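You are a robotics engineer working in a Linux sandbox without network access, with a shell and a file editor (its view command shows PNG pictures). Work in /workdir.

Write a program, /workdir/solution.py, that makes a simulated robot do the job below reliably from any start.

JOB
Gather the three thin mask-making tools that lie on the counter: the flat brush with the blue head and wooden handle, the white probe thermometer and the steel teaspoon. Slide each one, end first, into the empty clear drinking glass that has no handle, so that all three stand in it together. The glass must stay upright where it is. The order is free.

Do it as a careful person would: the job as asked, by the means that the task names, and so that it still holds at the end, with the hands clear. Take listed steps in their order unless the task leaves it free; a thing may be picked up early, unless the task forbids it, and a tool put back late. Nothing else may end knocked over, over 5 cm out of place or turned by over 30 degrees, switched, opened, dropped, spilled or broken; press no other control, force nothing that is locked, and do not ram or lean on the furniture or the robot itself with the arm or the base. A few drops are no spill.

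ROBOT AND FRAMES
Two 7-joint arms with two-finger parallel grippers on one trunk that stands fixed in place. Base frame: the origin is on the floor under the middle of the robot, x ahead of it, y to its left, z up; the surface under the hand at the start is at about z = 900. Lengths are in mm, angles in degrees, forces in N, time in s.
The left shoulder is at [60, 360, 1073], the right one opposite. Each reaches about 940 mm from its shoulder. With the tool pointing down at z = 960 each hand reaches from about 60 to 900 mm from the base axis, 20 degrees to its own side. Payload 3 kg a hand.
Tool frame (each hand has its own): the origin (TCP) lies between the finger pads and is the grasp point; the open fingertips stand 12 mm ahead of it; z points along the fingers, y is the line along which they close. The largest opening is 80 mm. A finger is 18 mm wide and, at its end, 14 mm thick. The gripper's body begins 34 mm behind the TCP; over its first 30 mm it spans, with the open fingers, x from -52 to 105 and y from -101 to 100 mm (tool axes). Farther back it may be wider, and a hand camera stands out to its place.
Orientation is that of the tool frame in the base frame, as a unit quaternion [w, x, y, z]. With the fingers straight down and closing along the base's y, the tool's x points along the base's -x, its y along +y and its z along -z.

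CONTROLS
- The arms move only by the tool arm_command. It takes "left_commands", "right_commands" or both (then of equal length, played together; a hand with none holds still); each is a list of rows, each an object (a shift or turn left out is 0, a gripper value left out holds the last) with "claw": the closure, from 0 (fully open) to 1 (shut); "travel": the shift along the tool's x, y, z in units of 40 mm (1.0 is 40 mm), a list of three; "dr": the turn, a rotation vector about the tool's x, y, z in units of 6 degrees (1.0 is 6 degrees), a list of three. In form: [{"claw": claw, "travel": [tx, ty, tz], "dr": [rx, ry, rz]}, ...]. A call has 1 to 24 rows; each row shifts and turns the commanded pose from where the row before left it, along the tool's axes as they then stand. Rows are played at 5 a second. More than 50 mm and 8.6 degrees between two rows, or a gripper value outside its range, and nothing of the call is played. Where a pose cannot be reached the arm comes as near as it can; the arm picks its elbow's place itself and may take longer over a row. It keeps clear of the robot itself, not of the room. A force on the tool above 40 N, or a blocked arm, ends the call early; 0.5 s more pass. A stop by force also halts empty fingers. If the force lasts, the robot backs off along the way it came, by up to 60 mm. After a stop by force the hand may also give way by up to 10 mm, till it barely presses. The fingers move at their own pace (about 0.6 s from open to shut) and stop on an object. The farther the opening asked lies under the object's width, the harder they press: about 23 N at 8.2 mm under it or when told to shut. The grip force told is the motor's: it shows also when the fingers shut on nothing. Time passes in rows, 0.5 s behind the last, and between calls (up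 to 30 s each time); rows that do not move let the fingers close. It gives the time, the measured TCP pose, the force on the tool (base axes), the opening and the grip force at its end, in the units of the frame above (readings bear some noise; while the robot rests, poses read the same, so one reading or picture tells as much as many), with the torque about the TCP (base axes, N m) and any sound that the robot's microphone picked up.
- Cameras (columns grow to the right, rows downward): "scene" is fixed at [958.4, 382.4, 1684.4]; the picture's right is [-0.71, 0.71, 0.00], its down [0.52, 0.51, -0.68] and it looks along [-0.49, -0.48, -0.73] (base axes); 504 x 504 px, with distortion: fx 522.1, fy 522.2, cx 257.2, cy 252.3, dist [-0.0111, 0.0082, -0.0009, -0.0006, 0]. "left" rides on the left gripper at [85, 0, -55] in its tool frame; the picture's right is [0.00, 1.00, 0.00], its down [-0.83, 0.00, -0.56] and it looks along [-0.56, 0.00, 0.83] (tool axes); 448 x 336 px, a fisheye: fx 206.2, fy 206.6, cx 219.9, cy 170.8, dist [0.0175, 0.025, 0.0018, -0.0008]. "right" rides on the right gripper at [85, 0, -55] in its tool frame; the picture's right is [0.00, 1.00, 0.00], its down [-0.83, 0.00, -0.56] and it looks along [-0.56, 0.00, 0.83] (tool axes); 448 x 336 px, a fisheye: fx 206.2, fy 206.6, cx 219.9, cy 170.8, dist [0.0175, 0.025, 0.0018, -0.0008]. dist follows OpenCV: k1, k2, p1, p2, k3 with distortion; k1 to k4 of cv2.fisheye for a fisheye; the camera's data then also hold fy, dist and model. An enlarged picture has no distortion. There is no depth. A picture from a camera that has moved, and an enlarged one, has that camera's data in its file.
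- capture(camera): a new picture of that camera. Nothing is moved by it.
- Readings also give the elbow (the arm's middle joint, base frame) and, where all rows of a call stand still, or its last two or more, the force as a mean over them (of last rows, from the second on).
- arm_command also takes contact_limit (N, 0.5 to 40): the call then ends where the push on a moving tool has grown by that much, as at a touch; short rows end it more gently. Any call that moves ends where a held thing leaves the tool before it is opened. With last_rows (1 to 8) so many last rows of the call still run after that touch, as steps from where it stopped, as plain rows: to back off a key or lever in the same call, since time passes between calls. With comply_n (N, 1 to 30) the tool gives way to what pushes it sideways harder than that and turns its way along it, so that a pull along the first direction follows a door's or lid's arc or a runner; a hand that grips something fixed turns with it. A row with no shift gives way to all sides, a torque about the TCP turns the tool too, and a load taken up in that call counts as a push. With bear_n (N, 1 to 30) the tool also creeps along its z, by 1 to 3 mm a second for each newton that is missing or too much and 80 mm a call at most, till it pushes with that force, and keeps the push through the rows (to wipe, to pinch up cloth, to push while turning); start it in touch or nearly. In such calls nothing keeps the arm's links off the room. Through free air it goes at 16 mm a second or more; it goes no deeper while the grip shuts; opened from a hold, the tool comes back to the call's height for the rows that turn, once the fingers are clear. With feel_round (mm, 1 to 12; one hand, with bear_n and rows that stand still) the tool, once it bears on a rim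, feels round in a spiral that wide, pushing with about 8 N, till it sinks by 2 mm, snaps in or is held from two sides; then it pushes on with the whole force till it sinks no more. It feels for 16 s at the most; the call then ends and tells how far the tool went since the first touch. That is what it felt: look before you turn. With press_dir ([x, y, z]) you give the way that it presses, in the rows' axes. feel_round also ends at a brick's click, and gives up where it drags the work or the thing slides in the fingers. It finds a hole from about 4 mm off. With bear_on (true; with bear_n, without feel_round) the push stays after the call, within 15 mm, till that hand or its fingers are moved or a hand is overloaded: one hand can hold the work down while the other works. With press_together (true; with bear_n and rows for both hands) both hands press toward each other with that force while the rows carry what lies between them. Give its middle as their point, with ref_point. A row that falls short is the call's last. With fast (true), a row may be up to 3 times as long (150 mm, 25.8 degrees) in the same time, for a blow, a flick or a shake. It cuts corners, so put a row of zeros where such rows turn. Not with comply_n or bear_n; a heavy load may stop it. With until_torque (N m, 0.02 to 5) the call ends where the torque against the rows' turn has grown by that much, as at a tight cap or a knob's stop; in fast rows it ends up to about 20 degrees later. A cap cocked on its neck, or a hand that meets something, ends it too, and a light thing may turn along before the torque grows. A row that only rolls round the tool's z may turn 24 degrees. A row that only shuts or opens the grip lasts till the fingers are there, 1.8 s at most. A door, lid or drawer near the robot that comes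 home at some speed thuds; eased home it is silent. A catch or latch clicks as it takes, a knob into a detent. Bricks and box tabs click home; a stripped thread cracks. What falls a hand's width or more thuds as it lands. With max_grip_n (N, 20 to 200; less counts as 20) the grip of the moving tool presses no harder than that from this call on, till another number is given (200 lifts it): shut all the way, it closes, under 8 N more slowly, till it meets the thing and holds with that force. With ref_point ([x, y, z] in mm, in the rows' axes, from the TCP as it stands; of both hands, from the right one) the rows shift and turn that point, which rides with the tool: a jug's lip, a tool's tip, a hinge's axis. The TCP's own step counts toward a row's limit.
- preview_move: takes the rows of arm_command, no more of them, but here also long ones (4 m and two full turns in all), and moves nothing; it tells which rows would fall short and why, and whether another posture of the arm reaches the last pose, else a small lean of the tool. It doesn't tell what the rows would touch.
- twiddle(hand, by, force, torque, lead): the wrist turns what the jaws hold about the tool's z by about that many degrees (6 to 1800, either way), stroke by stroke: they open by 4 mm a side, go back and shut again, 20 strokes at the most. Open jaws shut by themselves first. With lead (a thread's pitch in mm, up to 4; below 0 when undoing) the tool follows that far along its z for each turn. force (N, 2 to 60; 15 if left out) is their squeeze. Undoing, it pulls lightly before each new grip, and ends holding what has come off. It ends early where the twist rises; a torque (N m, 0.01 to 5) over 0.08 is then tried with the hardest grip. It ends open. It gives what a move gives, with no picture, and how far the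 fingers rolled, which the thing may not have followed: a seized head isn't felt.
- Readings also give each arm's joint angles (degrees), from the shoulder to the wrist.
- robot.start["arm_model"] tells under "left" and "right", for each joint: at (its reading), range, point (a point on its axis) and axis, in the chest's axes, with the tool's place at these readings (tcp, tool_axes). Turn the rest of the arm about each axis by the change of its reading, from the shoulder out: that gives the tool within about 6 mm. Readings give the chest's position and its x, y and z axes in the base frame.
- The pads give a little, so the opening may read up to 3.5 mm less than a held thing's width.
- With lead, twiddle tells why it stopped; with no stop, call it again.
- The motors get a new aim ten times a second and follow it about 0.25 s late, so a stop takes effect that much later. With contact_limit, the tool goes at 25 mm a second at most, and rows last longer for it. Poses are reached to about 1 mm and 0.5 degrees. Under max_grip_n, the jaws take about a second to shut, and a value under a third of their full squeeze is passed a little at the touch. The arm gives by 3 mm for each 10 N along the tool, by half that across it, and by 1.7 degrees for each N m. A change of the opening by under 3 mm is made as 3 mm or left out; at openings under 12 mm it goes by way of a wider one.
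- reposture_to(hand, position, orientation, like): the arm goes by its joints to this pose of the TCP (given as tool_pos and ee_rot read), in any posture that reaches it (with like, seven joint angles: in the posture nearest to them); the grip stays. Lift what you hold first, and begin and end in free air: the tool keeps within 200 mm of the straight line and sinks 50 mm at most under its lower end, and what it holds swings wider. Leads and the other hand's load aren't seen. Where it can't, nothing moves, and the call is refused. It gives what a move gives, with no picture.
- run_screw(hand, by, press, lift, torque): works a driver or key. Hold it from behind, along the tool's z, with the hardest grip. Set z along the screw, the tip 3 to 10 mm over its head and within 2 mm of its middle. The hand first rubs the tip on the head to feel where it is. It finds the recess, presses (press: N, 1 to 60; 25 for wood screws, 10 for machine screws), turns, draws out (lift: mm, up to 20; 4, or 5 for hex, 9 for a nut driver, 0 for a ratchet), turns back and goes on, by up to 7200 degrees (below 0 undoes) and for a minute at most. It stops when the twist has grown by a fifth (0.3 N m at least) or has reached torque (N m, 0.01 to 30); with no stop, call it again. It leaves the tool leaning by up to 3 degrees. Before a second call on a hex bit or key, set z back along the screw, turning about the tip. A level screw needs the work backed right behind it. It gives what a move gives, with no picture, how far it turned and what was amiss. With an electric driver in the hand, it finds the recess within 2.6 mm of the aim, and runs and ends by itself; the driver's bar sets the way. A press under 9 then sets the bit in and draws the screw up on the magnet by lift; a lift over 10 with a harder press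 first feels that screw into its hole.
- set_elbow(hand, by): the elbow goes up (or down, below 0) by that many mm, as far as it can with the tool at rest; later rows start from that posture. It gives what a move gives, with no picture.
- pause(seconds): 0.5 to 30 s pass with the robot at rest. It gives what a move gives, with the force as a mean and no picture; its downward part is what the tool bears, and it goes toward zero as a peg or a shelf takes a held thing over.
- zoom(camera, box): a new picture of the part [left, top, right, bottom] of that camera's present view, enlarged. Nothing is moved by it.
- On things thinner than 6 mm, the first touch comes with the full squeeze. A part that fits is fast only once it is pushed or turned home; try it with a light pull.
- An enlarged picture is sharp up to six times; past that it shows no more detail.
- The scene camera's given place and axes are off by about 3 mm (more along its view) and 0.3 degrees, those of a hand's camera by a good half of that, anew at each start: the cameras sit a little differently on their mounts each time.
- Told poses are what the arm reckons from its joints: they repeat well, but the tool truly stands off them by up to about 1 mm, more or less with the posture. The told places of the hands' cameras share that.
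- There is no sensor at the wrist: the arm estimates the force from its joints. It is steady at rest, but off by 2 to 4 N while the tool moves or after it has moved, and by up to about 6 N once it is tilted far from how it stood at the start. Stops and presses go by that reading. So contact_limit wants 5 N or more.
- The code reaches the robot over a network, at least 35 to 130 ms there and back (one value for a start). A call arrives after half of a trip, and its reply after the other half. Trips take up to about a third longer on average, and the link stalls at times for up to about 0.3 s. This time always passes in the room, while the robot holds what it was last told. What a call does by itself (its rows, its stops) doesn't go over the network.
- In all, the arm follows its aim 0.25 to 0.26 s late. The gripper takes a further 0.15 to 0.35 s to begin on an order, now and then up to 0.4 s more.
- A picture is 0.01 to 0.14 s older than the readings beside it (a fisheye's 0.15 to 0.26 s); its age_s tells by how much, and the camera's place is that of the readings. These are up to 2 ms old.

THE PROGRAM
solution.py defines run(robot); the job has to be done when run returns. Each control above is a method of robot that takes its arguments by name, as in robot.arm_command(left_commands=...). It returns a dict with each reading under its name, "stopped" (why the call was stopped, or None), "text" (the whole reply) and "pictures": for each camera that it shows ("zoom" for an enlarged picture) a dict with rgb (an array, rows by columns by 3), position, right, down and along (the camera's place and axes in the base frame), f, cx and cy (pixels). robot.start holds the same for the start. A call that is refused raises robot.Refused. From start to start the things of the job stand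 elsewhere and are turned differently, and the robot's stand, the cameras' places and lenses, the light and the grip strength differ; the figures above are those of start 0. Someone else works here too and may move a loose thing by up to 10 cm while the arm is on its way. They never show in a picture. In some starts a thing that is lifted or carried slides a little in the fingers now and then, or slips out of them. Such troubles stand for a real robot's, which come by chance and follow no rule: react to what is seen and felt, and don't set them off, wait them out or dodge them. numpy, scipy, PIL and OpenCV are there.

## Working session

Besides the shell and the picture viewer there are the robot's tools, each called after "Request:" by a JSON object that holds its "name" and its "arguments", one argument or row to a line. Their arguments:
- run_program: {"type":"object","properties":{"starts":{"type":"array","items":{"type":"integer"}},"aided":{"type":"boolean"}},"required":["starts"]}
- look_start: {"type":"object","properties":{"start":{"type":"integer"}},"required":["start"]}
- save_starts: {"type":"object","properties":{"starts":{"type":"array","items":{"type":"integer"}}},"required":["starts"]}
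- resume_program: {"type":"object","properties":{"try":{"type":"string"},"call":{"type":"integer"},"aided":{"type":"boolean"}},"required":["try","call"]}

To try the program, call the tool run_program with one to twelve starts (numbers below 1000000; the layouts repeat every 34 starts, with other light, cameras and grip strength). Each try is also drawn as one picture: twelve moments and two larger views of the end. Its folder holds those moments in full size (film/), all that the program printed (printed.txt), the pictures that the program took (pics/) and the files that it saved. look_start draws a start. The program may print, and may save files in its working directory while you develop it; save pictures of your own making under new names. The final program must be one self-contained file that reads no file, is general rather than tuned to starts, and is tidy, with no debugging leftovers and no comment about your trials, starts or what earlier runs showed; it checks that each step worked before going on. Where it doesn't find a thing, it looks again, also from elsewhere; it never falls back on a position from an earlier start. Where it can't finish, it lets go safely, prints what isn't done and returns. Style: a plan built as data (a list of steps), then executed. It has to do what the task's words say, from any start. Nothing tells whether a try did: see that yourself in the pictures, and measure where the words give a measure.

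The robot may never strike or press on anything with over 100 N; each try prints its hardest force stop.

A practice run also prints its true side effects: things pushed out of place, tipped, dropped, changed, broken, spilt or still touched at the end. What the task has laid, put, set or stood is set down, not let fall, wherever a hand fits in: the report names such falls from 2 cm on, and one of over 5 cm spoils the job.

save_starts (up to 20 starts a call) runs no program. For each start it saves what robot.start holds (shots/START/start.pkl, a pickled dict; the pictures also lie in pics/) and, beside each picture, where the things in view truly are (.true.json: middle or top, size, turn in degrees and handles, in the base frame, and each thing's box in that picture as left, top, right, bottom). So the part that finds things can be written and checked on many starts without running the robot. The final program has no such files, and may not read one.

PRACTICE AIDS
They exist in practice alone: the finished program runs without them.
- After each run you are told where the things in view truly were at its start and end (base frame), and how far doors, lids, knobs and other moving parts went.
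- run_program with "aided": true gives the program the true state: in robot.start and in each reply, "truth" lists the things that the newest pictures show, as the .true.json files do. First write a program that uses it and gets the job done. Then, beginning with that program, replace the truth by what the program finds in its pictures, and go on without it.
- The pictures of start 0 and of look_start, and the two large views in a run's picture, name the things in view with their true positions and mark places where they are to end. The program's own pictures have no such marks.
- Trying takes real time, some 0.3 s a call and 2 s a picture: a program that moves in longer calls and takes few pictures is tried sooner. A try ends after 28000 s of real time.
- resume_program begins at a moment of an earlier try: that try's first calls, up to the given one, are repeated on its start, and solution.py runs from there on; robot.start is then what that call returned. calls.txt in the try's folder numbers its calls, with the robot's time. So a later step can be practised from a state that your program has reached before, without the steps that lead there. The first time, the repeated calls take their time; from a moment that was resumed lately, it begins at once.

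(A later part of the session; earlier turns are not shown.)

Request:
{"name": "run_program", "arguments": {
  "starts": [16,18,9,11,13,14,27,23],
  "aided": true
}}

```text
start 16: the program ran to its end; ended at 92 s after 80 calls; force stops 1, the hardest at 40 N; side effects: none; picture: runs/008_start16/film.png
truly, at the start (base frame, mm): flat brush middle [782.0, -264.0, 906.0], turned 83.0 degrees; tumbler middle [701.0, 77.0, 946.0], turned 163.0 degrees; probe thermometer middle [621.0, -103.0, 907.0], turned 93.0 degrees; teaspoon middle [623.0, 422.0, 907.0], turned 59.0 degrees
truly, at the end (base frame, mm): flat brush middle [782.0, -264.0, 906.0], turned 83.0 degrees; tumbler middle [701.0, 77.0, 946.0], turned 163.0 degrees; probe thermometer middle [621.0, -103.0, 907.0], turned 93.0 degrees; teaspoon middle [680.0, 330.0, 907.0], turned 59.0 degrees; blender lid middle [905.0, 300.0, 922.0], turned -90.0 degrees; piece of avocado middle [921.0, 616.0, 917.0], turned -150.0 degrees; small glass cup middle [1070.0, 423.0, 925.0], turned -90.0 degrees; piece of avocado middle [972.0, 605.0, 917.0], turned 60.0 degrees; piece of avocado middle [915.0, 662.0, 915.0], turned -70.0 degrees; side plate middle [950.0, 640.0, 910.0], turned -90.0 degrees; piece of avocado middle [955.0, 645.0, 917.0], turned -15.0 degrees
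truly, parts that move: left cupboard door turns from 0 (shut) to 108 (open) degrees: 0 at the start, 0 to 0 on the way, 0 at the end
16 (-20, 1, 0, 'soft')
 shut w 6.7 d [-1  0  0] t 1 | lift  w 6.7 d [0 0 0] t 1 | 
 shut w 6.7 d [0 0 0] t 0 | lift  w 6.7 d [1 0 0] t 1 | 
 shut w 6.7 d [-1  0  0] t 0 | lift  w 6.7 d [0 0 0] t 0 | 
 shut w 6.7 d [0 0 0] t 0 | lift  w 6.7 d [ 0 -1  1] t 1 | 
 shut w 6.7 d [-1  0  0] t 1 | lift  w 6.7 d [ 0 -1  0] t 1 | 
 shut w 16.0 d [-1  2  0] t 0 | lift  w 18.9 d [  0   2 -30] t 0 | 
 shut w 6.7 d [0 0 0] t 2 | lift  w 6.7 d [0 0 1] t 3 | 
 shut w 6.7 d [0 0 0] t 2 | lift  w 6.7 d [0 0 0] t 2 |

start 18: the program ran to its end; ended at 186 s after 79 calls; force stops 0; side effects: none; picture: runs/008_start18/film.png
truly, at the start (base frame, mm): flat brush middle [793.0, -242.0, 906.0], turned 75.0 degrees; tumbler middle [679.0, 58.0, 946.0], turned 85.0 degrees; probe thermometer middle [605.0, -318.0, 907.0], turned 138.0 degrees; teaspoon middle [730.0, 409.0, 907.0], turned 91.0 degrees
truly, at the end (base frame, mm): flat brush middle [793.0, -242.0, 906.0], turned 75.0 degrees; tumbler middle [679.0, 58.0, 946.0], turned 85.0 degrees; probe thermometer middle [605.0, -318.0, 907.0], turned 138.0 degrees; teaspoon middle [680.0, 330.0, 907.0], turned 91.0 degrees; blender lid middle [855.0, 300.0, 922.0], turned -90.0 degrees; small glass cup middle [1020.0, 423.0, 925.0], turned -90.0 degrees; piece of avocado middle [871.0, 616.0, 917.0], turned -150.0 degrees; piece of avocado middle [922.0, 605.0, 917.0], turned 60.0 degrees; side plate middle [900.0, 640.0, 910.0], turned -90.0 degrees; piece of avocado middle [865.0, 663.0, 915.0], turned -70.0 degrees; piece of avocado middle [905.0, 645.0, 917.0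], turned -15.0 degrees; piece of avocado middle [946.0, 635.0, 917.0], turned -80.0 degrees; piece of avocado middle [914.0, 683.0, 919.0], turned 140.0 degrees
truly, parts that move: blender speed dial turns from 0 (shut) to 100 (open) degrees: 0 at the start, 0 to 0 on the way, 0 at the end; left cupboard door turns from 0 (shut) to 108 (open) degrees: 0 at the start, 0 to 0 on the way, 0 at the end
18 (-20, 1, 0, 'ramp')
 shut w 7.3 d [0 1 0] t 1 | lift  w 7.3 d [ -1   0 -10] t 19 | 
 shut w 7.3 d [0 0 0] t 1 | lift LEFT w 0.0 d [ -2   1 -30] t 0 | 
 shut w 7.3 d [0 0 0] t 0 | lift  w 7.3 d [ -1   1 -10] t 21 | 
 shut w 6.6 d [-1  0  0] t 0 | lift  w 6.6 d [0 0 0] t 0 | 
 shut w 6.6 d [0 0 0] t 1 | lift  w 6.6 d [ 0 -1  0] t 1 | 
 shut w 6.6 d [0 0 0] t 1 | lift  w 6.6 d [-1  0  0] t 0 | 
 shut w 6.6 d [0 0 0] t 4 | lift  w 6.6 d [-1  0  1] t 4 | 
 shut w 6.6 d [0 0 0] t 5 | lift  w 6.6 d [-1  0  0] t 5 |

start 9: the program ran to its end; ended at 94 s after 80 calls; force stops 0; side effects: none; picture: runs/008_start9/film.png
truly, at the start (base frame, mm): flat brush middle [568.0, -308.0, 906.0], turned 75.0 degrees; tumbler middle [647.0, -23.0, 946.0], turned 66.0 degrees; probe thermometer middle [741.0, -279.0, 907.0], turned 87.0 degrees; teaspoon middle [705.0, 340.0, 907.0], turned 33.0 degrees
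truly, at the end (base frame, mm): flat brush middle [568.0, -308.0, 906.0], turned 75.0 degrees; tumbler middle [647.0, -23.0, 946.0], turned 66.0 degrees; probe thermometer middle [741.0, -279.0, 907.0], turned 87.0 degrees; teaspoon middle [681.0, 328.0, 907.0], turned 34.0 degrees; blender lid middle [855.0, 200.0, 922.0], turned -90.0 degrees; piece of avocado middle [871.0, 516.0, 917.0], turned -150.0 degrees; piece of avocado middle [922.0, 505.0, 917.0], turned 60.0 degrees; piece of avocado middle [865.0, 563.0, 915.0], turned -70.0 degrees; side plate middle [900.0, 540.0, 910.0], turned -90.0 degrees; piece of avocado middle [905.0, 545.0, 917.0], turned -15.0 degrees; piece of avocado middle [946.0, 535.0, 917.0], turned -80.0 degrees; piece of avocado middle [914.0, 583.0, 919.0], turned 140.0 degrees; small glass cup middle [1020.0, 323.0, 925.0], turned -90.0 degrees; slice of banana middle [885.0, 713.0, 915.0], turned -11.0 degrees; slice of banana middle [854.0, 734.0, 915.0], turned 63.0 degrees; saucer middle [880.0, 740.0, 910.0], turned -90.0 degrees
9 (48, -1, 0, 'plain')
 shut w 27.4 d [ 0 -2  0] t 2 | lift  w 27.4 d [-1 -1  0] t 2 | 
 shut w 27.4 d [-1  1  0] t 2 | lift  w 27.4 d [0 0 0] t 2 | 
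 shut w 27.4 d [0 0 0] t 0 | lift  w 27.4 d [ 0  1 -1] t 0 | 
 shut w 27.4 d [-1  0  0] t 0 | lift  w 27.4 d [ 0 -1  0] t 0 | 
 shut w 27.4 d [ 0 -1  0] t 0 | lift  w 27.4 d [0 0 0] t 0 | 
 shut w 27.4 d [0 0 0] t 1 | lift  w 27.4 d [0 0 0] t 1 | 
 shut w 27.4 d [ 0 -2  0] t 1 | lift  w 27.4 d [ 0 -1  0] t 1 | 
 shut w 27.4 d [-1 -2 -1] t 2 | lift  w 27.4 d [-1 -1  0] t 2 |

start 11: the program ran to its end; ended at 0 s after 0 calls; force stops 0; side effects: none; picture: runs/008_start11/film.png
truly, at the start (base frame, mm): flat brush middle [574.0, -294.0, 906.0], turned -103.0 degrees; tumbler middle [581.0, -35.0, 946.0], turned 127.0 degrees; probe thermometer middle [777.0, -92.0, 907.0], turned 97.0 degrees; teaspoon middle [715.0, 217.0, 907.0], turned 52.0 degrees
truly, at the end (base frame, mm): flat brush middle [574.0, -294.0, 906.0], turned -103.0 degrees; tumbler middle [581.0, -35.0, 946.0], turned 127.0 degrees; probe thermometer middle [777.0, -92.0, 907.0], turned 97.0 degrees; teaspoon middle [715.0, 217.0, 907.0], turned 52.0 degrees
11 (48, -1, 0, 'soft')
Traceback (most recent call last):
  File "solution.py", line 661, in run
    try: run2(robot)
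         ~~~~^^^^^^^
  File "solution.py", line 686, in run2
    g=gs[0]
      ~~^^^
IndexError: list index out of range

start 13: the program ran to its end; ended at 96 s after 79 calls; force stops 0; side effects: none; picture: runs/008_start13/film.png
truly, at the start (base frame, mm): flat brush middle [616.0, -10.0, 906.0], turned 90.0 degrees; tumbler middle [694.0, -76.0, 946.0], turned 95.0 degrees; probe thermometer middle [652.0, -308.0, 907.0], turned 119.0 degrees; teaspoon middle [516.0, 307.0, 907.0], turned 69.0 degrees; blender lid middle [805.0, 300.0, 922.0], turned -90.0 degrees
truly, at the end (base frame, mm): flat brush middle [616.0, -10.0, 906.0], turned 90.0 degrees; tumbler middle [694.0, -76.0, 946.0], turned 95.0 degrees; probe thermometer middle [652.0, -308.0, 907.0], turned 119.0 degrees; teaspoon middle [679.0, 330.0, 907.0], turned 70.0 degrees; blender lid middle [805.0, 300.0, 922.0], turned -90.0 degrees; small glass cup middle [970.0, 423.0, 925.0], turned -90.0 degrees; piece of avocado middle [821.0, 616.0, 917.0], turned -150.0 degrees; piece of avocado middle [872.0, 605.0, 917.0], turned 60.0 degrees; side plate middle [850.0, 640.0, 910.0], turned -90.0 degrees; piece of avocado middle [815.0, 662.0, 915.0], turned -70.0 degrees; piece of avocado middle [855.0, 645.0, 917.0], turned -15.0 degrees; piece of avocado middle [896.0, 635.0, 917.0], turned -80.0 degrees; piece of avocado middle [864.0, 683.0, 919.0], turned 140.0 degrees; blender speed dial middle [1107.0, 282.0, 985.0], turned to 0.0 degrees (shut 0.0, open 100.0)
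truly, parts that move: left cupboard door turns from 0 (shut) to 108 (open) degrees: 0 at the start, 0 to 0 on the way, 0 at the end; blender speed dial turns from 0 (shut) to 100 (open) degrees: 0 at the start, 0 to 0 on the way, 0 at the end
13 (8, -1, 0, 'soft')
 shut w 0.0 d [90 14  0] t 5 | lift  w 0.0 d [ 89  13 -30] t 5 | 
 shut w 4.8 d [-1  1  0] t 2 | lift  w 4.8 d [-1  0 -1] t 2 | 
 shut w 4.6 d [-1  0  0] t 0 | lift  w 4.8 d [0 0 0] t 0 | 
 shut w 4.8 d [0 0 0] t 4 | lift  w 4.8 d [-1 -1  1] t 3 | 
 shut w 4.8 d [0 1 0] t 10 | lift  w 4.8 d [0 0 0] t 11 | 
 shut w 4.6 d [0 0 0] t 3 | lift  w 4.6 d [0 0 0] t 3 | 
 shut w 4.9 d [1 0 0] t 0 | lift  w 4.9 d [1 0 0] t 1 | 
 shut w 4.8 d [0 0 0] t 7 | lift  w 4.8 d [0 1 1] t 7 |

start 14: the program ran to its end; ended at 91 s after 79 calls; force stops 0; side effects: none; picture: runs/008_start14/film.png
truly, at the start (base frame, mm): flat brush middle [626.0, -63.0, 906.0], turned 4.0 degrees; tumbler middle [786.0, -165.0, 946.0], turned 122.0 degrees; probe thermometer middle [586.0, -311.0, 907.0], turned -90.0 degrees; teaspoon middle [599.0, 353.0, 907.0], turned 106.0 degrees
truly, at the end (base frame, mm): flat brush middle [626.0, -63.0, 906.0], turned 4.0 degrees; tumbler middle [786.0, -165.0, 946.0], turned 122.0 degrees; probe thermometer middle [586.0, -311.0, 907.0], turned -90.0 degrees; teaspoon middle [680.0, 331.0, 907.0], turned 105.0 degrees; blender lid middle [855.0, 250.0, 922.0], turned -90.0 degrees; piece of avocado middle [871.0, 566.0, 917.0], turned -150.0 degrees; small glass cup middle [1020.0, 373.0, 925.0], turned -90.0 degrees; piece of avocado middle [922.0, 555.0, 917.0], turned 60.0 degrees; piece of avocado middle [865.0, 612.0, 915.0], turned -70.0 degrees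; side plate middle [900.0, 590.0, 910.0], turned -90.0 degrees; piece of avocado middle [905.0, 595.0, 917.0], turned -15.0 degrees; piece of avocado middle [946.0, 585.0, 917.0], turned -80.0 degrees; piece of avocado middle [914.0, 633.0, 919.0], turned 140.0 degrees
truly, parts that move: left cupboard door turns from 0 (shut) to 108 (open) degrees: 0 at the start, 0 to 0 on the way, 0 at the end
14 (-45, 1, 0, 'soft')
 shut w 0.7 d [ 47 -37   1] t 18 | lift  w 0.7 d [ 49 -36 -30] t 18 | 
flipped shut w 7.8 d [0 0 1] t 16 | lift  w 7.8 d [ 0 -1  1] t 16 | 
flipped shut w 7.8 d [0 0 1] t 16 | lift  w 7.8 d [0 0 1] t 16 | 
flipped shut w 7.8 d [1 0 0] t 11 | lift LEFT w 4.1 d [ -4  -7 -30] t 18 | 
 shut w 8.2 d [1 0 1] t 3 | lift  w 8.2 d [ 1  0 -1] t 4 | 
 shut w 8.2 d [ 0 -1  1] t 5 | lift  w 8.2 d [ 0 -1  1] t 5 | 
 shut w 8.2 d [-1  0  1] t 6 | lift  w 8.2 d [ 0 -1  1] t 5 | 
 shut w 8.2 d [1 0 1] t 4 | lift  w 8.2 d [1 0 1] t 4 |

start 27: the program ran to its end; ended at 102 s after 88 calls; force stops 0; side effects: none; picture: runs/008_start27/film.png
truly, at the start (base frame, mm): flat brush middle [630.0, -17.0, 906.0], turned 76.0 degrees; tumbler middle [801.0, -1.0, 946.0], turned 162.0 degrees; probe thermometer middle [710.0, -269.0, 907.0], turned -162.0 degrees; teaspoon middle [651.0, 357.0, 907.0], turned 41.0 degrees; blender lid middle [905.0, 250.0, 922.0], turned -90.0 degrees
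truly, at the end (base frame, mm): flat brush middle [630.0, -17.0, 906.0], turned 76.0 degrees; tumbler middle [801.0, -1.0, 946.0], turned 162.0 degrees; probe thermometer middle [710.0, -269.0, 907.0], turned -162.0 degrees; teaspoon middle [683.0, 326.0, 907.0], turned 38.0 degrees; blender lid middle [905.0, 250.0, 922.0], turned -90.0 degrees; piece of avocado middle [921.0, 566.0, 917.0], turned -150.0 degrees; piece of avocado middle [915.0, 612.0, 915.0], turned -70.0 degrees; piece of avocado middle [972.0, 555.0, 917.0], turned 60.0 degrees; side plate middle [950.0, 590.0, 910.0], turned -90.0 degrees; piece of avocado middle [955.0, 595.0, 917.0], turned -15.0 degrees; small glass cup middle [1070.0, 373.0, 925.0], turned -90.0 degrees; piece of avocado middle [996.0, 585.0, 917.0], turned -80.0 degrees; piece of avocado middle [964.0, 633.0, 919.0], turned 140.0 degrees; left cupboard door middle [629.0, 359.0, 506.0], turned to 0.0 degrees (shut 0.0, open 108.0)
truly, parts that move: left cupboard door turns from 0 (shut) to 108 (open) degrees: 0 at the start, 0 to 0 on the way, 0 at the end
27 (-20, 1, 0, 'stage')
 ( 9.5 )shut w 5.1 d [-20 -62   0] t 5 | lift  w 5.1 d [-19 -62 -30] t 5 | 
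flipped ( 7.9 )shut w 6.4 d [0 1 0] t 17 | lift  w 6.2 d [-1  1  0] t 17 | 
 ( 8.6 )shut w 6.6 d [ 0 -1  0] t 0 | lift  w 6.6 d [-1  0  0] t 0 | 
 ( 8.8 )shut w 6.4 d [-1  0  0] t 0 | lift  w 6.6 d [0 0 1] t 1 | 
 ( 8.8 )shut w 6.6 d [-1  0  0] t 1 | lift LEFT w 3.7 d [ -5   1 -30] t 3 | 
flipped ( 9.5 )shut w 6.4 d [ 0 -1  0] t 10 | lift  w 6.4 d [ 0 -1  1] t 10 | 
flipped ( 8.6 )shut w 6.2 d [ 0 -1  0] t 11 | lift  w 6.2 d [-1 -1  0] t 11 | 
flipped ( 8.4 )shut w 6.4 d [-1 -1  0] t 12 | lift  w 6.4 d [ 0 -1  0] t 12 |

start 23: the program ran to its end; ended at 91 s after 80 calls; force stops 0; side effects: none; picture: runs/008_start23/film.png
truly, at the start (base frame, mm): flat brush middle [551.0, -60.0, 906.0], turned 93.0 degrees; tumbler middle [654.0, 50.0, 946.0], turned -115.0 degrees; probe thermometer middle [713.0, -127.0, 907.0], turned 134.0 degrees; teaspoon middle [724.0, 358.0, 907.0], turned -103.0 degrees; blender jug middle [961.0, -167.0, 1011.0], turned -15.0 degrees; inner ring knob middle [921.0, -394.0, 958.0], turned to 0.0 degrees (shut 0.0, open 150.0)
truly, at the end (base frame, mm): flat brush middle [551.0, -60.0, 906.0], turned 93.0 degrees; tumbler middle [654.0, 50.0, 946.0], turned -115.0 degrees; probe thermometer middle [713.0, -127.0, 907.0], turned 134.0 degrees; teaspoon middle [681.0, 331.0, 907.0], turned -103.0 degrees; blender lid middle [855.0, 250.0, 922.0], turned -90.0 degrees; piece of avocado middle [871.0, 566.0, 917.0], turned -150.0 degrees; piece of avocado middle [922.0, 555.0, 917.0], turned 60.0 degrees; piece of avocado middle [865.0, 613.0, 915.0], turned -70.0 degrees; side plate middle [900.0, 590.0, 910.0], turned -90.0 degrees; piece of avocado middle [905.0, 595.0, 917.0], turned -15.0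 degrees; small glass cup middle [1020.0, 373.0, 925.0], turned -90.0 degrees; piece of avocado middle [946.0, 585.0, 917.0], turned -80.0 degrees; piece of avocado middle [914.0, 633.0, 919.0], turned 140.0 degrees; blender jug middle [961.0, -167.0, 1011.0], turned -15.0 degrees; inner ring knob middle [921.0, -394.0, 958.0], turned to 0.0 degrees (shut 0.0, open 150.0); slice of banana middle [885.0, 763.0, 915.0], turned -11.0 degrees
truly, parts that move: inner ring knob turns from 0 (shut) to 150 (open) degrees: 0 at the start, 0 to 0 on the way, 0 at the end; left cupboard door turns from 0 (shut) to 108 (open) degrees: 0 at the start, 0 to 0 on the way, 0 at the end
23 (-35, 1, 20, 'soft')
 shut w 7.1 d [-1  0  0] t 7 | lift  w 7.1 d [-1  0  0] t 7 | 
 shut w 7.1 d [0 0 0] t 4 | lift  w 7.1 d [0 0 0] t 4 | 
 shut w 7.1 d [0 0 0] t 1 | lift  w 7.1 d [-1  0  0] t 1 | 
 shut w 7.1 d [0 0 0] t 1 | lift  w 7.1 d [0 0 0] t 1 | 
 shut w 6.8 d [0 0 0] t 4 | lift  w 6.8 d [0 0 0] t 4 | 
 shut w 7.1 d [1 0 0] t 3 | lift  w 7.1 d [1 0 0] t 3 | 
 shut w 7.1 d [1 0 0] t 1 | lift  w 7.1 d [1 1 0] t 0 | 
 shut w 7.1 d [0 0 0] t 2 | lift  w 7.1 d [0 0 0] t 2 |
```

```bash
cd /workdir; for d in $(ls -d runs/008*); do grep . $d/printed.txt | cut -c1-130; done
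```

```text
11 (48, -1, 0, 'soft')
Traceback (most recent call last):
  File "solution.py", line 661, in run
    try: run2(robot)
         ~~~~^^^^^^^
  File "solution.py", line 686, in run2
    g=gs[0]
      ~~^^^
IndexError: list index out of range
13 (8, -1, 0, 'soft')
 shut w 0.0 d [90 14  0] t 5 | lift  w 0.0 d [ 89  13 -30] t 5 | 
 shut w 4.8 d [-1  1  0] t 2 | lift  w 4.8 d [-1  0 -1] t 2 | 
 shut w 4.6 d [-1  0  0] t 0 | lift  w 4.8 d [0 0 0] t 0 | 
 shut w 4.8 d [0 0 0] t 4 | lift  w 4.8 d [-1 -1  1] t 3 | 
 shut w 4.8 d [0 1 0] t 10 | lift  w 4.8 d [0 0 0] t 11 | 
 shut w 4.6 d [0 0 0] t 3 | lift  w 4.6 d [0 0 0] t 3 | 
 shut w 4.9 d [1 0 0] t 0 | lift  w 4.9 d [1 0 0] t 1 | 
 shut w 4.8 d [0 0 0] t 7 | lift  w 4.8 d [0 1 1] t 7 | 
14 (-45, 1, 0, 'soft')
 shut w 0.7 d [ 47 -37   1] t 18 | lift  w 0.7 d [ 49 -36 -30] t 18 | 
flipped shut w 7.8 d [0 0 1] t 16 | lift  w 7.8 d [ 0 -1  1] t 16 | 
flipped shut w 7.8 d [0 0 1] t 16 | lift  w 7.8 d [0 0 1] t 16 | 
flipped shut w 7.8 d [1 0 0] t 11 | lift LEFT w 4.1 d [ -4  -7 -30] t 18 | 
 shut w 8.2 d [1 0 1] t 3 | lift  w 8.2 d [ 1  0 -1] t 4 | 
 shut w 8.2 d [ 0 -1  1] t 5 | lift  w 8.2 d [ 0 -1  1] t 5 | 
 shut w 8.2 d [-1  0  1] t 6 | lift  w 8.2 d [ 0 -1  1] t 5 | 
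 shut w 8.2 d [1 0 1] t 4 | lift  w 8.2 d [1 0 1] t 4 | 
16 (-20, 1, 0, 'soft')
 shut w 6.7 d [-1  0  0] t 1 | lift  w 6.7 d [0 0 0] t 1 | 
 shut w 6.7 d [0 0 0] t 0 | lift  w 6.7 d [1 0 0] t 1 | 
 shut w 6.7 d [-1  0  0] t 0 | lift  w 6.7 d [0 0 0] t 0 | 
 shut w 6.7 d [0 0 0] t 0 | lift  w 6.7 d [ 0 -1  1] t 1 | 
 shut w 6.7 d [-1  0  0] t 1 | lift  w 6.7 d [ 0 -1  0] t 1 | 
 shut w 16.0 d [-1  2  0] t 0 | lift  w 18.9 d [  0   2 -30] t 0 | 
 shut w 6.7 d [0 0 0] t 2 | lift  w 6.7 d [0 0 1] t 3 | 
 shut w 6.7 d [0 0 0] t 2 | lift  w 6.7 d [0 0 0] t 2 | 
18 (-20, 1, 0, 'ramp')
 shut w 7.3 d [0 1 0] t 1 | lift  w 7.3 d [ -1   0 -10] t 19 | 
 shut w 7.3 d [0 0 0] t 1 | lift LEFT w 0.0 d [ -2   1 -30] t 0 | 
 shut w 7.3 d [0 0 0] t 0 | lift  w 7.3 d [ -1   1 -10] t 21 | 
 shut w 6.6 d [-1  0  0] t 0 | lift  w 6.6 d [0 0 0] t 0 | 
 shut w 6.6 d [0 0 0] t 1 | lift  w 6.6 d [ 0 -1  0] t 1 | 
 shut w 6.6 d [0 0 0] t 1 | lift  w 6.6 d [-1  0  0] t 0 | 
 shut w 6.6 d [0 0 0] t 4 | lift  w 6.6 d [-1  0  1] t 4 | 
 shut w 6.6 d [0 0 0] t 5 | lift  w 6.6 d [-1  0  0] t 5 | 
23 (-35, 1, 20, 'soft')
 shut w 7.1 d [-1  0  0] t 7 | lift  w 7.1 d [-1  0  0] t 7 | 
 shut w 7.1 d [0 0 0] t 4 | lift  w 7.1 d [0 0 0] t 4 | 
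 shut w 7.1 d [0 0 0] t 1 | lift  w 7.1 d [-1  0  0] t 1 | 
 shut w 7.1 d [0 0 0] t 1 | lift  w 7.1 d [0 0 0] t 1 | 
 shut w 6.8 d [0 0 0] t 4 | lift  w 6.8 d [0 0 0] t 4 | 
 shut w 7.1 d [1 0 0] t 3 | lift  w 7.1 d [1 0 0] t 3 | 
 shut w 7.1 d [1 0 0] t 1 | lift  w 7.1 d [1 1 0] t 0 | 
 shut w 7.1 d [0 0 0] t 2 | lift  w 7.1 d [0 0 0] t 2 | 
27 (-20, 1, 0, 'stage')
 ( 9.5 )shut w 5.1 d [-20 -62   0] t 5 | lift  w 5.1 d [-19 -62 -30] t 5 | 
flipped ( 7.9 )shut w 6.4 d [0 1 0] t 17 | lift  w 6.2 d [-1  1  0] t 17 | 
 ( 8.6 )shut w 6.6 d [ 0 -1  0] t 0 | lift  w 6.6 d [-1  0  0] t 0 | 
 ( 8.8 )shut w 6.4 d [-1  0  0] t 0 | lift  w 6.6 d [0 0 1] t 1 | 
 ( 8.8 )shut w 6.6 d [-1  0  0] t 1 | lift LEFT w 3.7 d [ -5   1 -30] t 3 | 
flipped ( 9.5 )shut w 6.4 d [ 0 -1  0] t 10 | lift  w 6.4 d [ 0 -1  1] t 10 | 
flipped ( 8.6 )shut w 6.2 d [ 0 -1  0] t 11 | lift  w 6.2 d [-1 -1  0] t 11 | 
flipped ( 8.4 )shut w 6.4 d [-1 -1  0] t 12 | lift  w 6.4 d [ 0 -1  0] t 12 | 
9 (48, -1, 0, 'plain')
 shut w 27.4 d [ 0 -2  0] t 2 | lift  w 27.4 d [-1 -1  0] t 2 | 
 shut w 27.4 d [-1  1  0] t 2 | lift  w 27.4 d [0 0 0] t 2 | 
 shut w 27.4 d [0 0 0] t 0 | lift  w 27.4 d [ 0  1 -1] t 0 | 
 shut w 27.4 d [-1  0  0] t 0 | lift  w 27.4 d [ 0 -1  0] t 0 | 
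 shut w 27.4 d [ 0 -1  0] t 0 | lift  w 27.4 d [0 0 0] t 0 | 
 shut w 27.4 d [0 0 0] t 1 | lift  w 27.4 d [0 0 0] t 1 | 
 shut w 27.4 d [ 0 -2  0] t 1 | lift  w 27.4 d [ 0 -1  0] t 1 | 
 shut w 27.4 d [-1 -2 -1] t 2 | lift  w 27.4 d [-1 -1  0] t 2 | 
```

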